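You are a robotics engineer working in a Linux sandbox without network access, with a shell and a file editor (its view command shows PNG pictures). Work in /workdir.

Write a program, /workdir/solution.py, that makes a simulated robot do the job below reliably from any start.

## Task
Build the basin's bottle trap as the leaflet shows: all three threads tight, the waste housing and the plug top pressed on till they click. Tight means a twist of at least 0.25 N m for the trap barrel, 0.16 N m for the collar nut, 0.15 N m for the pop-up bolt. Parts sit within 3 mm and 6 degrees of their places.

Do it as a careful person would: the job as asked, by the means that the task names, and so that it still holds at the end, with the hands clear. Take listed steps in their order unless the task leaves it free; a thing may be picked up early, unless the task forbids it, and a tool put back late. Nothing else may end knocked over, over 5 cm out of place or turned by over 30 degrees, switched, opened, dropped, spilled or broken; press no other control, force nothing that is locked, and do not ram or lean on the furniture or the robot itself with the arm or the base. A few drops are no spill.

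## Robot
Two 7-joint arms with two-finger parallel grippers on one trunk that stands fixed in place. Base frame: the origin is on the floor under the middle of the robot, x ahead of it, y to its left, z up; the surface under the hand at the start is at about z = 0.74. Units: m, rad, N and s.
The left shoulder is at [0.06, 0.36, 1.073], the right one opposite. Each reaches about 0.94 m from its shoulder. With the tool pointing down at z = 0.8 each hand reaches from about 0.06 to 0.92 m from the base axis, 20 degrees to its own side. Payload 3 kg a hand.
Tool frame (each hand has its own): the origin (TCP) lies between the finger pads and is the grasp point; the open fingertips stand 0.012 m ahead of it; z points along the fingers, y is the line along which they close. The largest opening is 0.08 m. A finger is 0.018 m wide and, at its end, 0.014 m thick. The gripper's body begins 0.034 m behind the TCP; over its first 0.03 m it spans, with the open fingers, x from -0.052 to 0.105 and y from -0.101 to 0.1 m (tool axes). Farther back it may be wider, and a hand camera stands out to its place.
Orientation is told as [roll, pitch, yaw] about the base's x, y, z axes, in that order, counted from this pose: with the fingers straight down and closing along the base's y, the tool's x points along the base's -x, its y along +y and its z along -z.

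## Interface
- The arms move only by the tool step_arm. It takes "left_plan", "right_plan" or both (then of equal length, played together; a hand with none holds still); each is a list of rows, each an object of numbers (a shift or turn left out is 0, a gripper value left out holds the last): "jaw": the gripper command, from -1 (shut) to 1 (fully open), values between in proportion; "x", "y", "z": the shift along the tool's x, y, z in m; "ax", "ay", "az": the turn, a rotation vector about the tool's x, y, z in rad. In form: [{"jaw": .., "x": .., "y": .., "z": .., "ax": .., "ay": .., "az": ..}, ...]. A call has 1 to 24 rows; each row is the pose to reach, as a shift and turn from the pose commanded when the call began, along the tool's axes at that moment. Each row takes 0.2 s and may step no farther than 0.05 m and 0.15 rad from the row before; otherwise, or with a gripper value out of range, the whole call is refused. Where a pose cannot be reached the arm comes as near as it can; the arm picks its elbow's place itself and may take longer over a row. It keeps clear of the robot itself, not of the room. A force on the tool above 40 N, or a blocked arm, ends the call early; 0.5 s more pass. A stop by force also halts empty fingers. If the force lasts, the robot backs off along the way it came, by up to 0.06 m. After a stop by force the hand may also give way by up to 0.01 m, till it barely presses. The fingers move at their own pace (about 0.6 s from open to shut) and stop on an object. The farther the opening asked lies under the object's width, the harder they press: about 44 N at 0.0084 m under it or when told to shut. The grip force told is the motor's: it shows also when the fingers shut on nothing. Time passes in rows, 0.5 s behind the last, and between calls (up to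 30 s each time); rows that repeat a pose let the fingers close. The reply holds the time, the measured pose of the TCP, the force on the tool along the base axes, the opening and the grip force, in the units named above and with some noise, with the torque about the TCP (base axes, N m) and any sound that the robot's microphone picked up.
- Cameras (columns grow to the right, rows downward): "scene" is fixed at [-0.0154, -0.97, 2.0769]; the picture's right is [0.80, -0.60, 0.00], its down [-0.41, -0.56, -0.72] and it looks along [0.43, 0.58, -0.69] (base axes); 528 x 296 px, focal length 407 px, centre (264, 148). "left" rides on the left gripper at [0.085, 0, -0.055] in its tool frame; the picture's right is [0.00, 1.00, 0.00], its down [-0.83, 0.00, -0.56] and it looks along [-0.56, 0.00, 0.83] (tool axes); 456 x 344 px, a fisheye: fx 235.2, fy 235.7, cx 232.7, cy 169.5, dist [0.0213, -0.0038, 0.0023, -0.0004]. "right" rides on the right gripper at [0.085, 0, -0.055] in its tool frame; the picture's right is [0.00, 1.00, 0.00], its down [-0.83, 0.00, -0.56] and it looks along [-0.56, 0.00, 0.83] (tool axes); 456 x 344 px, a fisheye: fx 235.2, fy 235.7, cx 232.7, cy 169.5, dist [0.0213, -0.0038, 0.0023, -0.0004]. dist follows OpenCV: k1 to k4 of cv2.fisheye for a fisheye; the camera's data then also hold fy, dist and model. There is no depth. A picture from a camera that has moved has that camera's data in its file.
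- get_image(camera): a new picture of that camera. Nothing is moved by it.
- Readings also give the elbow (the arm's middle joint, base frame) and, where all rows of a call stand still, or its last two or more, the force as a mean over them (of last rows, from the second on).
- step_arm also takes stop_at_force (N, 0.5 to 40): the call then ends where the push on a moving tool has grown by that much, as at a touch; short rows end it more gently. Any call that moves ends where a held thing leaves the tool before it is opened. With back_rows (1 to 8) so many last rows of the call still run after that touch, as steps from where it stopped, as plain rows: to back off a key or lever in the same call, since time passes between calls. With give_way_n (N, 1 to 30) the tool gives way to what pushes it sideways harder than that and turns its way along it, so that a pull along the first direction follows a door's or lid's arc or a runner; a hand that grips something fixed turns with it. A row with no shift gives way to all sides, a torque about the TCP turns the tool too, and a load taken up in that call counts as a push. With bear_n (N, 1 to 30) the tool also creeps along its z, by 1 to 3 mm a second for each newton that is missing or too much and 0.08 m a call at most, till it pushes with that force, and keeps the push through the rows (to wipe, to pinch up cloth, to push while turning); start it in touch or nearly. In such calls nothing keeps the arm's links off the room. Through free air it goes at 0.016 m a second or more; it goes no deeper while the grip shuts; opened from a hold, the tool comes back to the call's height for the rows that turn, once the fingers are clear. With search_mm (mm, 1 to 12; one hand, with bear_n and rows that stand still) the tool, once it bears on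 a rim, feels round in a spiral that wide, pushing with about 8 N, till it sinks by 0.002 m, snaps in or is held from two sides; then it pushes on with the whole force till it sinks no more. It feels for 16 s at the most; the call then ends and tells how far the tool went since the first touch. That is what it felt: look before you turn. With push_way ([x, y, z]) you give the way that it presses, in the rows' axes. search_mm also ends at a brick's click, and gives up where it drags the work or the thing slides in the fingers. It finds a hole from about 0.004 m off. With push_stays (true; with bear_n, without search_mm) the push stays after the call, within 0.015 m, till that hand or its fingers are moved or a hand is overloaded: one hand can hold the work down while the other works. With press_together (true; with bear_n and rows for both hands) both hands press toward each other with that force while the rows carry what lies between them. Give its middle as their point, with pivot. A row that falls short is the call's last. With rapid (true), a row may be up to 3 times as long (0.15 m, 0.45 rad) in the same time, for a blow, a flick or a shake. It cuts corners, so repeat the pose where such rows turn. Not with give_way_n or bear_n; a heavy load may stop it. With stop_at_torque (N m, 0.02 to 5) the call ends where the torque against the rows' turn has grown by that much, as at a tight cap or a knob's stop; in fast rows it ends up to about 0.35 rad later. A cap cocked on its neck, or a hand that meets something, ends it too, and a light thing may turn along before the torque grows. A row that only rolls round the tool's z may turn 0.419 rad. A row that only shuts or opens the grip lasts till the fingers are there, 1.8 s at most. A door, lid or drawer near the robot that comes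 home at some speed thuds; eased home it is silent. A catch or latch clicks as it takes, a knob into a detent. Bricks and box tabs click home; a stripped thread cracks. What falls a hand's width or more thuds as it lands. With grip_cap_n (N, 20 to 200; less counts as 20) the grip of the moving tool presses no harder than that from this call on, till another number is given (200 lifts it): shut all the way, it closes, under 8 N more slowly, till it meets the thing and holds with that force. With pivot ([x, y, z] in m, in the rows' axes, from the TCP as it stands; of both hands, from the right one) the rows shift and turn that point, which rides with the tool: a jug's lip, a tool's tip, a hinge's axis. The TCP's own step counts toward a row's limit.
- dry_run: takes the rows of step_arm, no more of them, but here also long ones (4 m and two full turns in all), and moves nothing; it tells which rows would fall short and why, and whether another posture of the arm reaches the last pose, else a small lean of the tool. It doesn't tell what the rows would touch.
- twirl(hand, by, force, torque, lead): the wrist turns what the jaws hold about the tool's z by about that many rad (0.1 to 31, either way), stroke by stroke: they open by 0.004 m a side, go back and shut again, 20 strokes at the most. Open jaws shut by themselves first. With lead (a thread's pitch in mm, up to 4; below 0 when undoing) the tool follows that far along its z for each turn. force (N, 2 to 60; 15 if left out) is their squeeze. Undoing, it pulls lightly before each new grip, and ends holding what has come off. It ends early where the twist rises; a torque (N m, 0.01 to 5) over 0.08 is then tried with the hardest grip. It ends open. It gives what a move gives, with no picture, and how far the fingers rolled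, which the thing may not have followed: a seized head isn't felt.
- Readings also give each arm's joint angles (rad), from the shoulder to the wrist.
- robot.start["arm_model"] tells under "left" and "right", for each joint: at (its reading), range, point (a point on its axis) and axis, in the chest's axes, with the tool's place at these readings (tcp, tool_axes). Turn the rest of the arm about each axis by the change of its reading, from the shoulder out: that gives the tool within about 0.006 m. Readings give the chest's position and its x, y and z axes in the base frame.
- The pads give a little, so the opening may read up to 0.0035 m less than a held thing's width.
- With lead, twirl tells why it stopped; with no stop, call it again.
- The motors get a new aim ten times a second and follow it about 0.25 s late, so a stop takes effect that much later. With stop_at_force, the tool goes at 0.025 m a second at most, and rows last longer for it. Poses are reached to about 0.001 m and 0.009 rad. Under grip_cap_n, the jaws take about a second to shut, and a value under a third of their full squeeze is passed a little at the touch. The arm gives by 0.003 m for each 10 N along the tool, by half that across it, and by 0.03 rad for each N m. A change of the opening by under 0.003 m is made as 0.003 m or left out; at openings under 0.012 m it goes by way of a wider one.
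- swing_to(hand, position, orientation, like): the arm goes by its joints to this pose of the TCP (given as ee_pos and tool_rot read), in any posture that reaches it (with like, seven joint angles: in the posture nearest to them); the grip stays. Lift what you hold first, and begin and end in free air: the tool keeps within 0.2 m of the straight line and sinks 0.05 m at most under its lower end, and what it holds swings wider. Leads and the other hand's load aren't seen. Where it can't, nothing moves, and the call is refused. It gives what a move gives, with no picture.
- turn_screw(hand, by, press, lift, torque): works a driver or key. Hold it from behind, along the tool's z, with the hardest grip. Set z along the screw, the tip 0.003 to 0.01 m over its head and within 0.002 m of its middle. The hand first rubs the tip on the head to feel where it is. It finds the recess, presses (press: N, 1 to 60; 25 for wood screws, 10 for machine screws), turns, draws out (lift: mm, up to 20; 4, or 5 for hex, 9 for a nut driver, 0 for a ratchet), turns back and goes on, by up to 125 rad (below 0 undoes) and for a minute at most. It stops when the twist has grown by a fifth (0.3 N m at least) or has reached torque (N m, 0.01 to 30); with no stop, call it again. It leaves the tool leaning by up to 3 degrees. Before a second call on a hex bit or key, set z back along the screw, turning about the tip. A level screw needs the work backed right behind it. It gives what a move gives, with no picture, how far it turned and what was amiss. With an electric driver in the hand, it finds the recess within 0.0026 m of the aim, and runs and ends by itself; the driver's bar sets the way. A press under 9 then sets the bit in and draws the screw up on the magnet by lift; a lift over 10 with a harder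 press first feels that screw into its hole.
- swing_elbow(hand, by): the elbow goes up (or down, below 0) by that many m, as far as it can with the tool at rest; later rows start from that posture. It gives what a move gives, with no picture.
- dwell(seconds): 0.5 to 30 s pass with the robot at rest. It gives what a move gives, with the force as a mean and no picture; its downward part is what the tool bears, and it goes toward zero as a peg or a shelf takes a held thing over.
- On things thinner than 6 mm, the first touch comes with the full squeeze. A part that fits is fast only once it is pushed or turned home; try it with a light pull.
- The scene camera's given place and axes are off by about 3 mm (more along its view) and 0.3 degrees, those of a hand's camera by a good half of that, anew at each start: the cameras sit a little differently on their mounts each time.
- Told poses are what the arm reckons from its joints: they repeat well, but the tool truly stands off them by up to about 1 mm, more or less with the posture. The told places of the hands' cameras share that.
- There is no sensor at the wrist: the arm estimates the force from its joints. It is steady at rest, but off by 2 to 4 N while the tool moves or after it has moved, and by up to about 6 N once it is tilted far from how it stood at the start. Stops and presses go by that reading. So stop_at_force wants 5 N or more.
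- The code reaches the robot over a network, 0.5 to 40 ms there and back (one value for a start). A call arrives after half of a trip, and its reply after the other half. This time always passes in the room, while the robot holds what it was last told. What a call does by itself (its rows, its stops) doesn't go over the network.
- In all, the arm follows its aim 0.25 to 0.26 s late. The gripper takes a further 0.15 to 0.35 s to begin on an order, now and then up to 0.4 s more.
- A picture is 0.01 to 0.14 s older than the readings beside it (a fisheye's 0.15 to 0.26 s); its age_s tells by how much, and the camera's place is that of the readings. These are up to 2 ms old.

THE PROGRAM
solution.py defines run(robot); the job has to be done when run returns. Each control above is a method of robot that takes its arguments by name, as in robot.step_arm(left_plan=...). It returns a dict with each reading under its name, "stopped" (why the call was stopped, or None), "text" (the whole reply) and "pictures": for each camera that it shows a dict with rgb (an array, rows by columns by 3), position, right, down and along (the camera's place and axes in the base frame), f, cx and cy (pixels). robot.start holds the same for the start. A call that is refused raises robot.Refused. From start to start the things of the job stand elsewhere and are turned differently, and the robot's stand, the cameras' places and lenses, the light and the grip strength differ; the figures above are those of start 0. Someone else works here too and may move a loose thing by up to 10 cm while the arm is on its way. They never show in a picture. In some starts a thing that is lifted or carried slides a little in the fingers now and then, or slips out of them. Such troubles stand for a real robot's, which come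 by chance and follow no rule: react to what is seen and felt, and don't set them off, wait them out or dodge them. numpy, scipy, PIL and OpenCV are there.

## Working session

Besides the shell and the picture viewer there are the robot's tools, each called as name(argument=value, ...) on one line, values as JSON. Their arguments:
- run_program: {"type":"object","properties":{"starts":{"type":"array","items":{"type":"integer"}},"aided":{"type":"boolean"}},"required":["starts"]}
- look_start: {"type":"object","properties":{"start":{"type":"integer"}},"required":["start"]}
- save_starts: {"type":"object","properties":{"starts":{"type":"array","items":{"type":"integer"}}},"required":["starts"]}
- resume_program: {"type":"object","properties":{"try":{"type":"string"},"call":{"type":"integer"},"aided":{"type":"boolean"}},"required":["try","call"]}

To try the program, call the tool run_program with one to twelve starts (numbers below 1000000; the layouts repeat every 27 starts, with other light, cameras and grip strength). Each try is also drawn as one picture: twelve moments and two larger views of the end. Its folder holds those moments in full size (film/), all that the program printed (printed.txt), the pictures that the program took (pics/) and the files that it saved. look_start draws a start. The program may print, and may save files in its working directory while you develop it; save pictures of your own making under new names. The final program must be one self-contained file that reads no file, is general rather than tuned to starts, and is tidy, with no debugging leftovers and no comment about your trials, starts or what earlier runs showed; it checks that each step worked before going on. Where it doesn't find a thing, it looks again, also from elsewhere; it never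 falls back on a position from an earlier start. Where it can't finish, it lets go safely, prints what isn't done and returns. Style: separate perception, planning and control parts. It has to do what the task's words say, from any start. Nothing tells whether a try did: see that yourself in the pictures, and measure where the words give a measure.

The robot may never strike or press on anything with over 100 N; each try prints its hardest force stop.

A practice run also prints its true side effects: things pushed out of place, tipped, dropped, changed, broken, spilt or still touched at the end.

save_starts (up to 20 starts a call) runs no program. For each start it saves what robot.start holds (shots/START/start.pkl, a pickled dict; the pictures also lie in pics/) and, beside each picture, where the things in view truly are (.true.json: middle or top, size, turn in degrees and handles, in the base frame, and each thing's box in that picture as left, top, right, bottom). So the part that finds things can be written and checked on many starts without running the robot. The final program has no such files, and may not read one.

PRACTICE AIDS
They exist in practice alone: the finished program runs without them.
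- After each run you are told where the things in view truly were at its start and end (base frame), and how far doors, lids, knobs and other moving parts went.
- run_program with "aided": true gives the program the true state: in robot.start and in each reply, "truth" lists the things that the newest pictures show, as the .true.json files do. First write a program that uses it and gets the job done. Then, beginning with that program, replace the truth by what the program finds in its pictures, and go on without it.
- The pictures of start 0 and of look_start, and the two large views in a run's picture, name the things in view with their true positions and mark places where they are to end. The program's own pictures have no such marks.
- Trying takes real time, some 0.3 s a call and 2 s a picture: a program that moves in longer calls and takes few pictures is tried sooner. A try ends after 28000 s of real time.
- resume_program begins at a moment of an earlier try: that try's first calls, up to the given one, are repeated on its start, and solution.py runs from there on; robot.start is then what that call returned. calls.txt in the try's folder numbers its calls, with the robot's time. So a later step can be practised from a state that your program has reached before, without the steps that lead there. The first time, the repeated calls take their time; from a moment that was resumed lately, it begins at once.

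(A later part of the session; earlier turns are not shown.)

```bash
cd /workdir && ls && wc -l src/*.py && cat src/10_geometry.py
```

```text
dv.py
e1.py
e10.py
e11.py
e12.py
e13.py
e14.py
e15.py
e16.py
e17.py
e18.py
e19.py
e2.py
e20.py
e21.py
e22.py
e3.py
e4.py
e5.py
e6.py
e7.py
e8.py
e9.py
geo.py
kin.py
lib0.py
lib1.py
pics
runs
shots
solution.py
src
start0
tmp
view.py
  246 src/10_geometry.py
  144 src/20_shapes.py
  352 src/30_perception.py
  433 src/40_planning.py
 1175 total
"""Builds a basin's bottle trap from its loose parts with two arms.

Perception fits solids of revolution to the edges in the hand cameras' pictures.
Planning picks grasps and hand poses that the arms reach and that touch nothing.
Control moves the arms, guards every contact and works the threads.
The job goes through the leaflet's steps and checks each before the next.
"""
import copy
import time
from collections import namedtuple
from itertools import product

import cv2
import numpy as np
from scipy.spatial.transform import Rotation

# ======================================================================
# Geometry
# ======================================================================

X, Y, Z = np.eye(3)
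HANDS = ("left", "right")
TABLE_Z = 0.740
BOARD_Z = TABLE_Z + 0.008
BOARD_HALF = np.array([0.1275, 0.37])


def unit(v):
    return v / (np.linalg.norm(v, axis=-1, keepdims=True) + 1e-12)


def heading(angle):
    return np.array([np.cos(angle), np.sin(angle), 0.0])


def azimuth(v):
    return float(np.arctan2(v[1], v[0]))


def wrap(angle):
    return (angle + np.pi) % (2 * np.pi) - np.pi


def between(a, b):
    """The angle between two unit vectors."""
    return float(np.arccos(np.clip(a @ b, -1, 1)))


def turn(vector):
    """The rotation matrix of a rotation vector."""
    return cv2.Rodrigues(np.asarray(vector, float))[0]


def turn_of(matrix):
    """The rotation vector of a rotation matrix."""
    return Rotation.from_matrix(matrix).as_rotvec()


def axes_from(z, x_hint):
    """Right-handed axes with the given z and with x as near as it can be to the hint."""
    z = unit(np.asarray(z, float))
    x = unit(x_hint - z * (z @ x_hint))
    return np.stack([x, np.cross(z, x), z], axis=1)


class Pose:
    """A rigid transform: the origin t and the axes R of one frame in another."""

    def __init__(self, t=(0, 0, 0), R=np.eye(3)):
        self.t, self.R = np.array(t, float), np.array(R, float)

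    def __call__(self, points):
        return points @ self.R.T + self.t

    def __matmul__(self, other):
        return Pose(self(other.t), self.R @ other.R)

    def local(self, points):
        return (points - self.t) @ self.R

    def inverse(self):
        return Pose(-self.t @ self.R, self.R.T)

    def shifted(self, shift):
        return Pose(self.t + shift, self.R)

    def backed(self, distance):
        """The pose drawn back along its own z."""
        return self.shifted(-distance * self.axis)

    def at_height(self, z):
        return self.shifted((z - self.t[2]) * Z)

    def turned(self, vector, about):
        M = turn(vector)
        return Pose(about + M @ (self.t - about), M @ self.R)

    def gap(self, other):
        """Distance and angle to another pose."""
        return np.linalg.norm(other.t - self.t), np.linalg.norm(turn_of(self.R.T @ other.R))

    def toward(self, other, share):
        return Pose(self.t + share * (other.t - self.t), self.R @ turn(share * turn_of(self.R.T @ other.R)))

    @property
    def axis(self):
        return self.R[:, 2]

    @property
    def tilt(self):
        return between(self.axis, Z)


class Lathe:
    """A solid of revolution.

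    Its outline runs counter-clockwise through (radius, height, weight) in mm; the weight says how
    much the rim at that corner counts as an edge in a picture.
    """

    CELL, BORDER, STEP = 0.0005, 0.02, 0.0015

    def __init__(self, outline, frame=Pose()):
        corners = np.array(outline, float)
        self.frame = frame
        self.r, self.z, self.weight = corners[:, 0] / 1000, corners[:, 1] / 1000, corners[:, 2]
        self.dr, self.dz = np.roll(self.r, -1) - self.r, np.roll(self.z, -1) - self.z
        length = np.hypot(self.dr, self.dz)
        self.nr, self.nz = self.dz / length, -self.dr / length
        counts = (2 * np.pi * self.r / self.STEP).astype(int)
        self.rim = np.repeat(np.arange(len(counts)), counts)
        self.rim_angle = np.concatenate([np.linspace(0, 2 * np.pi, n, endpoint=False) for n in counts])
        counts = np.where(self.nr > 0.3, (length / self.STEP).astype(int), 0)
        self.wall = np.repeat(np.arange(len(counts)), counts)
        self.wall_share = np.concatenate([(np.arange(n) + 0.5) / max(n, 1) for n in counts])
        self.field = self._distance_field()

    def _distance_field(self):
        r, z = np.meshgrid(np.arange(0, self.r.max() + self.BORDER, self.CELL),
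                           np.arange(self.z.min() - self.BORDER, self.z.max() + self.BORDER, self.CELL))
        nearest, inside = np.full(r.shape, np.inf), np.zeros(r.shape, bool)
        for r0, z0, dr, dz in zip(self.r, self.z, self.dr, self.dz):
            if r0 == 0 and dr == 0:
                continue
            share = np.clip(((r - r0) * dr + (z - z0) * dz) / (dr * dr + dz * dz), 0, 1)
            nearest = np.minimum(nearest, np.hypot(r - r0 - share * dr, z - z0 - share * dz))
            if dz:
                inside ^= ((z0 > z) != (z0 + dz > z)) & (r < r0 + (z - z0) * dr / dz)
        return np.where(inside, -nearest, nearest).astype(np.float32)

    def distance(self, points):
        """Signed distance of points, given in the part's frame, from the surface."""
        p = self.frame.local(points)
        col = np.hypot(p[..., 0], p[..., 1]) / self.CELL
        row = (p[..., 2] - self.z.min() + self.BORDER) / self.CELL
        i = np.clip(np.rint(row), 0, self.field.shape[0] - 1).astype(int)
        j = np.minimum(np.rint(col), self.field.shape[1] - 1).astype(int)
        near = self.field[i, j]
        beyond = np.hypot(row - i, col - j)
        return near + np.where(beyond > 1, 0.8 * beyond * self.CELL, 0)

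    def edges(self, eye, stride):
        """Rims and limbs as seen from the eye: points, tangents, weights and places on the outline."""
        e = self.frame.local(eye)
        reach, bearing = np.hypot(e[0], e[1]) + 1e-9, azimuth(e)
        i, a = self.rim[::stride], self.rim_angle[::stride]
        out, up = reach * np.cos(a - bearing) - self.r[i], e[2] - self.z[i]
        before, after = (self.nr[k] * out + self.nz[k] * up > 0 for k in (i - 1, i))
        weight = np.where(before != after, np.maximum(self.weight[i], 0.6), self.weight[i] * before)
        j, share = self.wall[::stride], self.wall_share[::stride]
        cosine = (self.nr[j] * self.r[j] - self.nz[j] * (e[2] - self.z[j])) / (self.nr[j] * reach)
        spread = np.arccos(np.clip(cosine, -1, 1))
        b, j, share = np.r_[bearing + spread, bearing - spread], np.tile(j, 2), np.tile(share, 2)
        r, z = np.r_[self.r[i], self.r[j] + share * self.dr[j]], np.r_[self.z[i], self.z[j] + share * self.dz[j]]
        angle = np.r_[a, b]
        points = np.c_[r * np.cos(angle), r * np.sin(angle), z]
        tangents = np.r_[np.c_[-np.sin(a), np.cos(a), 0 * a],
                         np.c_[-self.nz[j] * np.cos(b), -self.nz[j] * np.sin(b), self.nr[j]]]
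        weight = np.r_[weight, np.tile(0.7 * (np.abs(cosine) < 0.98), 2)]
        keep = weight > 0
        return self.frame(points[keep]), tangents[keep] @ self.frame.R.T, weight[keep], np.r_[i, j + share][keep]

    def skin(self, spacing):
        """Points all over the surface and their normals, in the part's frame."""
        points, normals = [], []
        for r0, z0, dr, dz, nr, nz in zip(self.r, self.z, self.dr, self.dz, self.nr, self.nz):
            n = int(np.hypot(dr, dz) / spacing) + 1
            for share in (np.arange(n) + 0.5) / n:
                r = r0 + share * dr
                a = np.linspace(0, 2 * np.pi, int(2 * np.pi * r / spacing), endpoint=False)
                points.append(np.c_[r * np.cos(a), r * np.sin(a), z0 + share * dz + 0 * a])
                normals.append(np.c_[nr * np.cos(a), nr * np.sin(a), nz + 0 * a])
        return self.frame(np.concatenate(points)), np.concatenate(normals) @ self.frame.R.T


class Shape:
    """A thing's form and colour. Its frame has the origin at the foot and z along its axis."""

    def __init__(self, colour, *lathes):
        self.colour, self.lathes = colour, lathes
        self.height, self.radius = lathes[0].z.max(), lathes[0].r.max()
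        self.middle = self.height / 2 * Z
        skins = [lathe.skin(0.005) for lathe in lathes]
        self.skin, self.normals = (np.concatenate(columns) for columns in zip(*skins))
        self.bound = np.linalg.norm(self.skin - self.middle, axis=1).max() + 0.003
        self.round = len(lathes) == 1

    def distance(self, points):
        return np.minimum.reduce([lathe.distance(points) for lathe in self.lathes])

    def hides(self, points, eye):
        """Whether the shape lies between each point and the eye, all given in its frame."""
        ray = unit(eye - points)
        along = ((self.middle - points) * ray).sum(axis=1)
        aside = np.linalg.norm(points + along[:, None] * ray - self.middle, axis=1)
        near = np.flatnonzero((aside < self.bound) & (along > -self.bound))
        steps = np.maximum(along[near] - self.bound, 0.001)[:, None] + np.arange(0, 2 * self.bound, 0.002)
        hidden = np.zeros(len(points), bool)
        marched = points[near, None] + steps[..., None] * ray[near, None]
        hidden[near] = (self.distance(marched) < -0.0004).any(axis=1)
        return hidden

    def edges(self, eye, stride):
        found = [lathe.edges(eye, stride) for lathe in self.lathes]
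        points, tangents, weights, places = (np.concatenate(columns) for columns in zip(*found))
        seen = ~self.hides(points, eye)
        return points[seen], tangents[seen], weights[seen], places[seen]


class Slab:
    """The outline of the board's top, with its frame at the middle of the top."""

    colour, middle, bound = None, np.zeros(3), 0.4

    def edges(self, eye, stride):
        points, tangents = [], []
        for along, across in ((0, 1), (1, 0)):
            for side in (-1, 1):
                run = np.arange(0.01 - BOARD_HALF[along], BOARD_HALF[along] - 0.01, 0.006)
                points.append(run[:, None] * np.eye(3)[along] + side * BOARD_HALF[across] * np.eye(3)[across])
                tangents.append(np.tile(np.eye(3)[along], (len(run), 1)))
        points = np.concatenate(points)
        return points, np.concatenate(tangents), np.full(len(points), 0.5), np.zeros(len(points))

    def hides(self, points, eye):
        return np.zeros(len(points), bool)
```

```bash
cd /workdir && cat src/20_shapes.py
```

```text
# ======================================================================
# The things of the job
# ======================================================================

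OUTLET_HEIGHT = 0.037
SHAPES = {
    "board": Slab(),
    "peg": Shape("wood", Lathe([(0, 0, 0), (12.5, 0, .5), (12.5, 21, .5), (0, 21, 0)])),
    "socket": Shape("wood", Lathe([(4.5, 0, 0), (13, 0, .5), (13, 20, .5), (4.5, 20, 1)])),
    "holder": Shape("wood", Lathe([(29, 0, 0), (45, 0, .5), (45, 19.7, .3), (43, 22, .3), (29, 22, .5)])),
    "base": Shape("white", Lathe([
        (0, 0, 0), (28.1, 0, 0), (28, 42, .2), (25.1, 42, 0), (25.1, 55, 0), (24.3, 56, .5),
        (22.5, 56, 1), (22.5, 4, .3), (0, 4, 0)])),
    "sieve": Shape("green", Lathe([
        (0, 0, 0), (20.2, 0, 0), (20.2, 21, 0), (21, 21, 0), (21, 24.5, 1), (18.2, 24.5, 1), (18.2, 3, 0), (4, 3, 0),
        (4, 57, 0), (3, 58, .3), (0, 58, 0)])),
    "seal": Shape("blue", Lathe([(25.4, .6, 0), (28.9, 0, 0), (29, 4.8, .3), (25.3, 4.8, .3)])),
    "barrel": Shape("white", Lathe([
        (26.2, 0, 1), (28.5, 0, .5), (29.1, .6, 0), (29, 12.3, 0), (27.4, 12.6, .2), (27.4, 55.2, .2), (24.3, 58, .2),
        (20.2, 58, .3), (20.2, 71.2, 0), (19.3, 72, .5), (17.9, 72, 1), (17.9, 54, .3), (24, 54, 0), (24, 14, 0),
        (26, 14, 0)]), Lathe([
            (13, 23, 0), (15.8, 23, 0), (15.8, 54, .1), (16.9, 54, .2), (16.9, 63, 0), (15.9, 64, .5), (13, 64, 1)],
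            Pose(OUTLET_HEIGHT * Z, axes_from(X, Y)))),
    "tube": Shape("neutral", Lathe([(13, 0, 1), (15, 0, .3), (16, 1, 0), (16, 97, 0), (15, 98, .3), (13, 98, 1)])),
    "washer": Shape("red", Lathe([(16.7, .3, 0), (17.4, .3, 0), (19.7, 6.7, .3), (16.8, 6.7, .3)])),
    "nut": Shape("white", Lathe([
        (21, 0, 1), (25, 0, .5), (24.9, 20.1, 0), (24.1, 21, .5), (16.3, 21, 1), (16.3, 20.5, 0), (21, 18, 0)])),
    "housing": Shape("white", Lathe([
        (16.5, 0, 1), (20, 0, .5), (20, 14, 0), (25, 14, 0), (28.1, 18.2, 0), (28.1, 37.3, .5), (27.6, 37.8, 0),
        (22.6, 37.8, .3), (22.6, 42, .5), (20.6, 42, 1), (20.6, 18, 0), (16.5, 18, 0)])),
    "gasket": Shape("black", Lathe([(23.6, .7, 0), (28.9, .3, 0), (28.9, 6, .2), (23.4, 6, .2)])),
    "flange": Shape("neutral", Lathe([
        (5.5, 0, 0), (19, 0, .3), (19, 15.8, 0), (29.5, 15.8, 0), (29.5, 16.2, .3), (27, 19, .5), (17.9, 19, 1),
        (16.5, 2.8, .2), (5.1, 2.8, 1)])),
    "bolt": Shape("brass", Lathe([
        (0, 0, 0), (2.5, 0, 0), (4, 2, 0), (4, 11, 0), (9, 11, 0), (11, 13, .3), (11, 47, .3), (10, 48, .3),
        (3.8, 48, 0), (3.8, 60, .3), (0, 60, 0)])),
    "plug": Shape("neutral", Lathe([
        (0, 0, 0), (12, 0, 0), (12, 11, 0), (25, 13, 0), (29, 16.6, 0), (29, 17, .3), (22, 18.8, 0), (12, 20.4, 0),
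        (0, 21, 0)])),
}

# Places on the board, from the holder in its middle.
FIXTURES = {"holder": (0, 0, 0), "peg": (0.06, 0.32, 0), "socket": (-0.07, -0.315, 0)}
RAILS = ((-0.068, 0.135), (-0.068, -0.225))
DISC = (0.06, -0.14)
RAILS_HALF, RAILS_Z = np.array([0.036, 0.02]), BOARD_Z + 0.009

# How a thing may rest, the likeliest first: the tilt of its axis in degrees.
RESTS = {
    "base": (0, 90), "seal": (0,), "sieve": (0, 90), "washer": (0,), "gasket": (0,), "bolt": (90,),
    "barrel": (90, 105, 0), "housing": (0, 90, 180), "nut": (0, 180, 90), "flange": (0, 180, 56), "tube": (0, 90),
    "plug": (0, 180, 38),
}


# The leaflet's steps. Heights are those of the part's foot over the board: where it ends, and where it
# comes to rest when it is only put on. It is aimed at the axis of the parts that take it.
Step = namedtuple("Step", "seat rest takers")
STEPS = {
    "base": Step(0.0, 0.0, ("holder",)),
    "sieve": Step(0.004, 0.004, ("base",)),
    "seal": Step(0.042, 0.042, ("base",)),
    "barrel": Step(0.047, 0.053, ("base",)),
    "tube": Step(0.062, 0.062, ("barrel",)),
    "washer": Step(0.119, 0.119, ("tube",)),
    "nut": Step(0.109, 0.115, ("tube",)),
    "housing": Step(0.144, 0.145, ("tube",)),
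    "gasket": Step(0.182, 0.182, ("housing",)),
    "flange": Step(0.174, 0.174, ("housing",)),
    "bolt": Step(0.163, 0.170, ("housing", "flange")),
    "plug": Step(0.212, 0.213, ("bolt",)),
}

# Threads: the pitch, the twist asked for, the squeeze under which the fingers slip at about twice that,
# and the part that the other hand holds against it.
Thread = namedtuple("Thread", "pitch twist squeeze counter")
THREADS = {
    "barrel": Thread(0.002, 0.25, 24, "base"),
    "nut": Thread(0.002, 0.16, 24, "barrel"),
    "bolt": Thread(0.00125, 0.15, 32, "housing"),
}
RINGS = ("seal", "washer", "gasket")
CLICKS = ("housing", "plug")

# Where the fingers take a part: its width there and the height of their lowest corner over its foot.
HOLDS = {
    "base": (0.056, 0.028), "sieve": (0.008, 0.048), "seal": (0.0036, 0.002), "barrel": (0.040, 0.0597),
    "tube": (0.032, 0.074), "washer": (0.0048, 0.0025), "nut": (0.050, 0.0105), "housing": (0.056, 0.018),
    "gasket": (0.0059, 0.0022), "flange": (0.059, 0.0045), "bolt": (0.022, 0.0325), "plug": (0.058, 0.0045),
}
# The opening with which the fingertips press a part home.
PRESS_OPENINGS = {"seal": 0.0525, "washer": 0.0345, "gasket": 0.048, "housing": 0.032, "plug": 0.0}


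class World:
    """Where the board and the parts are, as last seen, and which parts are built in."""

    def __init__(self):
        self.board, self.things, self.built = None, {}, []

    def changed(self, **things):
        """A copy in which these things lie elsewhere or, with None, are left out."""
        world = copy.copy(self)
        world.things = {name: pose for name, pose in {**self.things, **things}.items() if pose is not None}
        return world

    def set_board(self, board):
        self.board = board
        self.things.update({name: Pose(board(np.array(place, float))) for name, place in FIXTURES.items()})

    def floor(self, points, margin=0.0):
        """The height of what lies under the points: the table, the board or the rails on it."""
        if self.board is None:
            return np.full(points.shape[:-1], BOARD_Z)
        p = self.board.local(points)
        height = np.full(points.shape[:-1], TABLE_Z)
        for (x, y), half, top in [((0, 0), BOARD_HALF, BOARD_Z), *((at, DISC = (0.06, -0.14)
RAILS_HALF, RAILS_Z) for at in RAILS)]:
            height[(np.abs(p[..., 0] - x) < half[0] + margin) & (np.abs(p[..., 1] - y) < half[1] + margin)] = top
        return height

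    def others(self, *names):
        return [(name, pose) for name, pose in self.things.items() if name not in names]

    def middle(self, name):
        return self.things[name](SHAPES[name].middle)

    def top(self, name):
        return self.things[name](SHAPES[name].skin)[:, 2].max()

    def loose(self):
        return [name for name in STEPS if name in self.things and name not in self.built]

    def stands_flat(self, name):
        pose = self.things[name]
        return pose.tilt < 0.03 and abs(pose.t[2] - self.floor(pose.t[None])[0]) < 0.003

    def place_for(self, name, height):
        """The upright pose at this height over the board on the axis of the parts that take this one."""
        x, y, _ = np.mean([self.things[taker](SHAPES[taker].height * Z) for taker in STEPS[name].takers], axis=0)
        return Pose([x, y, BOARD_Z + height])
```

```bash
cd /workdir && cat src/30_perception.py
```

```text
# ======================================================================
# Perception
# ======================================================================

SURE, DOUBTFUL = 0.56, 0.36
TINTED = ("green", "blue", "red", "brass")
STILL = np.zeros((1, 3))


class View:
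    """A hand camera's picture with the camera's model and the hand's pose."""

    BINS = 12

    def __init__(self, picture, hand, tool, opening, mounts):
        self.hand, self.tool, self.opening, self.mounts = hand, tool, opening, mounts
        u, _, v = np.linalg.svd(np.array([picture["right"], picture["down"], picture["along"]], float).T)
        self.told = Pose(picture["position"], u @ v)
        self.focal = np.array([picture["f"], picture.get("fy", picture["f"])])
        self.centre = np.array([picture["cx"], picture["cy"]])
        self.distortion = np.r_[picture["dist"][::-1], 1.0]
        image = cv2.GaussianBlur(np.asarray(picture["rgb"], np.float32), (0, 0), 0.6)
        self.size = image.shape[:2]
        self.open_to = self._sight_range()
        sample = image[self.open_to > 1][::5] + 10
        image /= np.median(sample / sample.mean(axis=1, keepdims=True), axis=0)
        red, green, blue = np.moveaxis(image, 2, 0)
        self.light = (red + green + blue) / 3
        self.warm, self.leafy = (red - blue) / (3 * self.light + 30), (green - (red + blue) / 2) / (3 * self.light + 30)
        self._kept = {}

    @property
    def camera(self):
        return self.told @ self.mounts[self.hand]

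    def project(self, points):
        p = self.camera.local(points)
        aside = np.sqrt(p[..., 0] ** 2 + p[..., 1] ** 2) + 1e-12
        angle = np.minimum(np.arctan2(aside, p[..., 2]), 1.6)
        scale = angle * np.polyval(self.distortion, angle * angle) / aside
        return p[..., :2] * scale[..., None] * self.focal + self.centre

    def slopes(self, points):
        """How the pixels move with the points: one 3 by 2 matrix a point."""
        return (self.project(points[:, None] + 1e-5 * np.eye(3)) - self.project(points)[:, None]) / 1e-5

    def _sight_range(self):
        """For each pixel, how far the view is free of the hand itself."""
        free = np.full(self.size, 9.0, np.float32)
        half = self.opening / 2
        blocks = [[(-0.01, 0.019, y, y + 0.021, -0.06, -0.035)] for y in np.arange(-0.105, 0.1, 0.021)]
        for side in (-1, 1):
            pad = (-0.009, 0.009, side * half, side * (half + 0.013), -0.007, 0.012)
            knuckle = (-0.008, 0.008, side * (half + 0.005), side * (half + 0.016), -0.012, -0.005)
            root = (-0.008, 0.008, side * (half + 0.016), side * (half + 0.03), -0.04, -0.028)
            blocks += [[pad], [knuckle, root]]
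        for boxes in blocks:
            corners = self.tool(np.array([(x, y, z) for b in boxes for x in b[:2] for y in b[2:4] for z in b[4:]]))
            hull = cv2.convexHull(np.rint(self.project(corners)).astype(np.int32))
            cv2.fillConvexPoly(free, hull, float(np.linalg.norm(corners - self.camera.t, axis=1).min()))
        v, u = np.indices(self.size)
        free[np.hypot((u - self.centre[0]) / self.focal[0], (v - self.centre[1]) / self.focal[1]) > 1.1] = 0
        free[[0, -1]], free[:, [0, -1]] = 0, 0
        return cv2.erode(free, np.ones((5, 5), np.uint8))

    def spots(self, points):
        """The flat index of each point's pixel, and whether the camera sees that far there."""
        pixels = (self.project(points) + 0.5).astype(np.int32)
        index = pixels[..., 1].clip(0, self.size[0] - 1) * self.size[1] + pixels[..., 0].clip(0, self.size[1] - 1)
        ray = points - self.camera.t
        return index, self.open_to.take(index) ** 2 > np.einsum("...i,...i", ray, ray)

    def shows(self, points):
        return self.spots(points)[1]

    def _keep(self, key, make):
        if key not in self._kept:
            self._kept[key] = make()
        return self._kept[key]

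    def features(self, tinted):
        """The picture's channels, weighted for a thing that stands out by its hue or by its brightness."""
        weights = (0.25, 150, 150) if tinted else (1, 60, 60)
        return self._keep(("features", tinted),
                          lambda: np.dstack([self.light, self.warm, self.leafy]) * np.float32(weights))

    def edge_maps(self, tinted):
        """How much each pixel's neighbourhood looks like an edge, for each direction of the edge's normal."""
        def make():
            gx, gy = (cv2.Sobel(self.features(tinted), cv2.CV_32F, *order) / 8 for order in ((1, 0), (0, 1)))
            xx, xy, yy = (gx * gx).sum(axis=2), (gx * gy).sum(axis=2), (gy * gy).sum(axis=2)
            strength, angle = np.sqrt(xx + yy), 0.5 * np.arctan2(2 * xy, xx - yy)
            v, u = np.indices(self.size, np.float32)
            sure = np.clip((strength - 1.5) / (8 if tinted else 5), 0, 1)
            for side in (-1, 1):
                sure *= strength >= cv2.remap(strength, u + side * np.cos(angle), v + side * np.sin(angle),
                                              cv2.INTER_LINEAR)
            layers = [sure * np.maximum(np.cos(2 * angle - 2 * np.pi * k / self.BINS), 0) ** 3
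                      for k in range(self.BINS)]
            maps = np.array([cv2.GaussianBlur(cv2.dilate(layer, np.ones((3, 3))), (0, 0), 0.8) for layer in layers])
            return (maps - 0.7 * np.roll(maps, self.BINS // 2, axis=0)).astype(np.float16)
        return self._keep(("edges", tinted), make)

    def colour_map(self, colour):
        """Which pixels may belong to a thing of this colour."""
        def make():
            warm, leafy = self.warm, self.leafy
            neutral = (np.abs(warm) < 0.09) & (np.abs(leafy) < 0.035)
            return {"green": leafy > 0.06, "blue": warm < -0.12, "red": (leafy < -0.05) & (warm > 0.06),
                    "brass": (warm > 0.13) & (leafy > 0.005), "wood": (warm > 0.08) & (np.abs(leafy) < 0.035),
                    "white": neutral & (self.light > 115), "black": self.light < 70, "neutral": neutral}[colour]
        return self._keep(colour, make)

    def find_edges(self, pixels, normals, reach, tinted):
        """The offset of the likeliest edge along each normal and how clear it is."""
        offsets = np.arange(-reach - 1, reach + 1.01, 0.5)
        along = normals[:, ::-1] * (1, -1)
        profile = 0
        for aside in (-1, 0, 1):
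            at = (pixels + aside * along)[:, None] + offsets[:, None] * normals[:, None]
            profile += cv2.remap(self.features(tinted), at.astype(np.float32), None, cv2.INTER_CUBIC) / 3
        slope = np.linalg.norm(profile[:, 2:] - profile[:, :-2], axis=2)
        low, mid, high = slope[:, :-2], slope[:, 1:-1], slope[:, 2:]
        offsets = offsets[2:-2]
        merit = ((mid >= low) & (mid > high)) * np.sqrt(mid) * np.exp(-0.7 * (offsets / reach) ** 2)
        n, best = np.arange(len(pixels)), merit.argmax(axis=1)
        low, mid, high = low[n, best], mid[n, best], high[n, best]
        fine = 0.25 * (high - low) / np.maximum(2 * mid - low - high, 1e-3)
        return offsets[best] + np.clip(fine, -0.5, 0.5), (merit[n, best] > 0) * np.clip((mid - 1.5) / 8, 0, 1)


class Contour:
    """The edges of a thing that a view should show."""

    def __init__(self, view, name, pose, others=(), spacing=3.0, clipped=True):
        shape, eye = SHAPES[name], view.camera.t
        distance = np.linalg.norm(pose(shape.middle) - eye)
        stride = max(1, int(round(spacing * distance / view.focal[0] / Lathe.STEP)))
        points, tangents, weights, places = shape.edges(pose.local(eye), stride)
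        points, tangents = pose(points), tangents @ pose.R.T
        seen = view.shows(points) if clipped else np.ones(len(points), bool)
        for other, place in others:
            if other != name:
                seen &= ~SHAPES[other].hides(place.local(points), place.local(eye))
        self.points, self.places, self.tinted = points[seen], places[seen], shape.colour in TINTED
        self.pixels, self.slopes = view.project(self.points), view.slopes(self.points)
        along = np.einsum("ni,nij->nj", tangents[seen], self.slopes)
        self.weights = weights[seen] * np.minimum(np.linalg.norm(along, axis=1) * distance / view.focal[0], 1)
        self.normals = unit(along[:, ::-1] * (1, -1))
        angles = np.arctan2(self.normals[:, 1], self.normals[:, 0])
        self.layers = np.rint(angles / np.pi * View.BINS).astype(int) % View.BINS * view.open_to.size


def fit(things, views, spreads, others=(), reaches=(4, 3, 2, 1.5, 1.5), calibrate=False):
    """Moves the things' poses, and with calibrate the cameras' mounts, till their edges meet the pictures'.

    spreads holds, for each thing, how far its shift and turn may lie off the first guess, by base axes.
    Returns the new poses and, for each thing, the share of its edges that were found.
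    """
    names, poses, mounts = list(things), dict(things), views[0].mounts
    size, first_mount = 6 * (len(names) + len(HANDS)), 6 * len(names)
    mount_spread = [0.002, 0.002, 0.003, 0.003, 0.003, 0.003] if calibrate else [1e-9] * 6
    stiffness = np.r_[np.concatenate([spreads[n] for n in names]), np.tile(mount_spread, len(HANDS))] ** -2.0
    drift = np.zeros(size)
    if calibrate:
        drift[first_mount:] = np.concatenate([np.r_[mounts[h].t, turn_of(mounts[h].R)] for h in HANDS])
    for reach in reaches:
        blocks = []
        for k, name in enumerate(names):
            middle = poses[name](SHAPES[name].middle)
            for view in views:
                contour = Contour(view, name, poses[name], [*poses.items(), *others])
                if len(contour.points) < 6:
                    continue
                offset, clear = view.find_edges(contour.pixels, contour.normals, reach, name == "bolt")
                push = np.einsum("nij,nj->ni", contour.slopes, contour.normals)
                row, camera, m = np.zeros((len(push), size)), view.camera, first_mount + 6 * HANDS.index(view.hand)
                row[:, 6 * k:6 * k + 6] = np.c_[push, np.cross(contour.points - middle, push)]
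                row[:, m:m + 6] = -np.c_[push @ camera.R, np.cross(contour.points - camera.t, push) @ camera.R]
                blocks.append((row, offset, contour.weights * clear, contour.weights, np.full(len(push), k)))
        if not blocks:
            return poses, dict.fromkeys(names, 0.0)
        rows, offsets, weights, wanted, owners = (np.concatenate(column) for column in zip(*blocks))
        step = np.zeros(size)
        for width in (reach, reach / 2, reach / 3, reach / 3):
            trust = weights / (1 + ((offsets - rows @ step) / width) ** 2) ** 2
            step = np.linalg.solve((rows.T * trust) @ rows + np.diag(stiffness),
                                   rows.T @ (trust * offsets) - stiffness * drift)
        drift += step
        for name, change in zip(names, step.reshape(-1, 6)):
            poses[name] = poses[name].turned(change[3:], poses[name](SHAPES[name].middle)).shifted(change[:3])
        if calibrate:
            for hand, change in zip(HANDS, step[first_mount:].reshape(-1, 6)):
                mounts[hand] = mounts[hand] @ Pose(change[:3], turn(change[3:]))
    met = np.minimum(2 * weights, wanted) * np.exp(-0.5 * ((offsets - rows @ step) / 0.7) ** 2)
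    return poses, {n: met[owners == k].sum() / (wanted[owners == k].sum() + 3) for k, n in enumerate(names)}


def colour_share(name, pose, views, shifts=STILL):
    """For each shift of the pose, the share of the thing's skin in view that has its colour."""
    shape, matching, in_view = SHAPES[name], 0, 1
    for view in views:
        eye = pose.local(view.camera.t)
        points = shape.skin[(unit(eye - shape.skin) * shape.normals).sum(axis=1) > 0.4]
        points = points[np.linspace(0, len(points) - 1, 24).astype(int)]
        index, seen = view.spots(pose(points[~shape.hides(points, eye)]) + shifts[:, None])
        matching += (seen & view.colour_map(shape.colour).take(index)).sum(axis=1)
        in_view += seen.sum(axis=1)
    return matching / in_view


def edge_score(name, pose, views, shifts=STILL, turns=STILL, others=(), spacing=3.0):
    """How well the pictures' edges bear out the pose, for each small turn (rows) and each shift (columns)."""
    middle, turns = pose(SHAPES[name].middle), Rotation.from_rotvec(turns).as_matrix()
    found, sought, whole = 0, 0, 1e-9
    for view in views:
        contour = Contour(view, name, pose, others, spacing, clipped=False)
        turned = np.einsum("kij,nj->kni", turns, contour.points - middle) + middle
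        index, seen = view.spots(turned[:, None] + shifts[:, None])
        found += (seen * view.edge_maps(contour.tinted).take(index + contour.layers)) @ contour.weights
        sought, whole = sought + seen @ contour.weights, max(whole, contour.weights.sum())
    return found / (sought + 0.15 * whole)


def colour_factor(share):
    return np.clip(share / 0.4 - 0.4, 0, 1)


def lattice(steps, counts):
    """Vectors that are sums of whole multiples of the steps, up to the counts either way."""
    multiples = np.stack(np.meshgrid(*[np.arange(-n, n + 1) for n in counts]), axis=-1)
    return multiples.reshape(-1, len(counts)) @ np.array(steps)


def sharpen(name, pose, views, others, shift, twist):
    """Tries poses round a guess, twice and finer the second time; shift and twist are the first steps."""
    for scale, spacing in ((1.0, 7.0), (0.4, 5.0)):
        turns = lattice(pose.R.T * twist * scale, (2, 2, 0) if SHAPES[name].round else (2, 1, 1))
        shifts = lattice(np.eye(3) * shift * scale, (3, 3, 2) if scale == 1 else (2, 2, 2))
        score = edge_score(name, pose, views, shifts, turns, others, spacing)
        score *= 1 - 0.01 * np.linalg.norm(turns, axis=1)[:, None] / twist
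        k, m = np.unravel_index(score.argmax(), score.shape)
        pose = pose.turned(turns[k], pose(SHAPES[name].middle)).shifted(shifts[m])
    return pose


def settle(name, guess, views, others, spread=(0.004,) * 3 + (0.15,) * 3, reaches=(3, 2.5, 2, 1.5, 1.5)):
    """Fits one thing from a guess. Returns how well the pictures bear the result out, and the pose."""
    poses, met = fit({name: guess}, views, {name: spread}, others, reaches)
    pose = poses[name]
    edges = max(edge_score(name, pose, views, others=others)[0, 0], 0)
    return float(np.sqrt(met[name] * edges * colour_factor(colour_share(name, pose, views)[0]))), pose


def best_views(views, point, count):
    """The nearest of the views that have the point in their picture."""
    near = [v for v in views if between(unit(point - v.camera.t), v.camera.axis) < 1.0]
    return sorted(near, key=lambda v: np.linalg.norm(point - v.camera.t) + 0.1 * (not v.shows(point)))[:count]


def resting_poses(name, tilt):
    """The thing's poses on a floor at height 0 with its middle over the origin, for a tilt in degrees."""
    shape, level = SHAPES[name], tilt in (0, 180)
    rolls = (0,) if shape.round or level else (np.pi / 2 - 0.19, 0.19 - np.pi / 2)
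    for yaw in np.linspace(0, 2 * np.pi, 1 if shape.round and level else 24, endpoint=False):
        for roll in rolls:
            R = turn(yaw * Z) @ turn(np.radians(tilt) * Y) @ turn(roll * Z)
            middle = R @ shape.middle
            yield Pose([-middle[0], -middle[1], -(shape.skin @ R[2]).min()], R)


def is_possible(name, pose, world):
    """Whether a thing could rest so: on the floor, and not within another."""
    skin = pose(SHAPES[name].skin)
    above, near = skin[:, 2] - world.floor(skin, -0.004), skin[:, 2] - world.floor(skin, 0.004)
    if above.min() < -0.006 or near.min() > 0.012:
        return False
    return all((SHAPES[other].distance(place.local(skin)) < -0.001).mean() < 0.03
               for other, place in world.others(name))


def patches(name, rest, views, world, low, high):
    """Splits the bounds into patches: a centre, its views and the shifts from it at which the colour fits.

    Patches with much of the thing's colour on the board come first.
    """
    counts = np.ceil((high - low) / 0.11).astype(int)
    size, found = (high - low) / counts, []
    step = 0.003 if SHAPES[name].round and abs(rest.axis[2]) > 0.99 else 0.005
    grid = lattice([step * X, step * Y], (size / 2 / step + 1).astype(int))
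    for index in np.ndindex(*counts):
        centre = np.r_[low + (np.array(index) + 0.5) * size, BOARD_Z]
        near = best_views(views, centre, 3)
        if near:
            shifts = grid + (world.floor(centre + grid) - BOARD_Z)[:, None] * Z
            share = colour_share(name, rest.shifted(centre), near, shifts)
            for other, _ in world.others(name):
                share *= np.linalg.norm((centre + shifts - world.middle(other))[:, :2], axis=1) > 0.022
            if share.max() > 0.22:
                hope = (share ** 4 * np.where(shifts[:, 2] < -0.004, 0.02, 1)).sum()
                found.append((hope, centre, near, shifts[share > 0.22]))
    return [patch[1:] for patch in sorted(found, key=lambda patch: -patch[0])]


def guesses_in(name, rests, patch):
    """The likeliest poses in a patch, with their scores."""
    centre, near, shifts = patch
    found = []
    for rest in rests:
        pose = rest.shifted(centre)
        score = edge_score(name, pose, near, shifts, spacing=5.0)[0] * colour_factor(colour_share(name, pose, near, shifts))
        for _ in range(2):
            best = score.argmax()
            found.append((score[best], pose.shifted(shifts[best])))
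            score = score * (np.linalg.norm(shifts - shifts[best], axis=1) > 0.015)
    return sorted(found, key=lambda guess: -guess[0])[:4]


def search(name, views, world, low, high, tilts=None):
    """Looks for a thing that rests with its middle within the bounds. Returns the best score and pose."""
    best, others = (0.0, None), world.others(name)
    for tilt in tilts or RESTS[name]:
        rests = list(resting_poses(name, tilt))
        todo, guesses = patches(name, rests[0], views, world, low, high), []
        while todo:
            count = len(todo) if len(rests) == 1 else 1 if best[0] == 0 and len(todo) > 12 else 3
            guesses += [guess for patch in todo[:count] for guess in guesses_in(name, rests, patch)]
            todo, guesses = todo[count:], sorted(guesses, key=lambda guess: -guess[0])
            for _ in range(6 if len(rests) == 1 or not todo else 2):
                if not guesses or guesses[0][0] < max(0.07, 0.25 * best[0]):
                    break
                guess = guesses.pop(0)[1]
                near = best_views(views, guess(SHAPES[name].middle), 4)
                score, pose = settle(name, sharpen(name, guess, near[:3], others, 0.003, 0.16), near, others)
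                if score > best[0] and is_possible(name, pose, world):
                    best = (score, pose)
            if best[0] > SURE:
                return best
    return best


def find_board(views, low, high):
    """The board's pose, from the holder in its middle and its outline; None if it isn't seen."""
    score, holder = search("holder", views, World(), low, high, (0,))
    if score < 0.3:
        return None
    guesses = [Pose([*holder.t[:2], BOARD_Z], turn(yaw * Z)) for yaw in np.arange(-0.6, 0.6, 0.008)]
    board = max(guesses, key=lambda guess: edge_score("board", guess, views)[0, 0])
    board = fit({"board": board}, views, {"board": [0.002, 0.002, 1e-6, 1e-6, 1e-6, 0.02]})[0]["board"]
    return Pose([*holder.t[:2], BOARD_Z], board.R)
```

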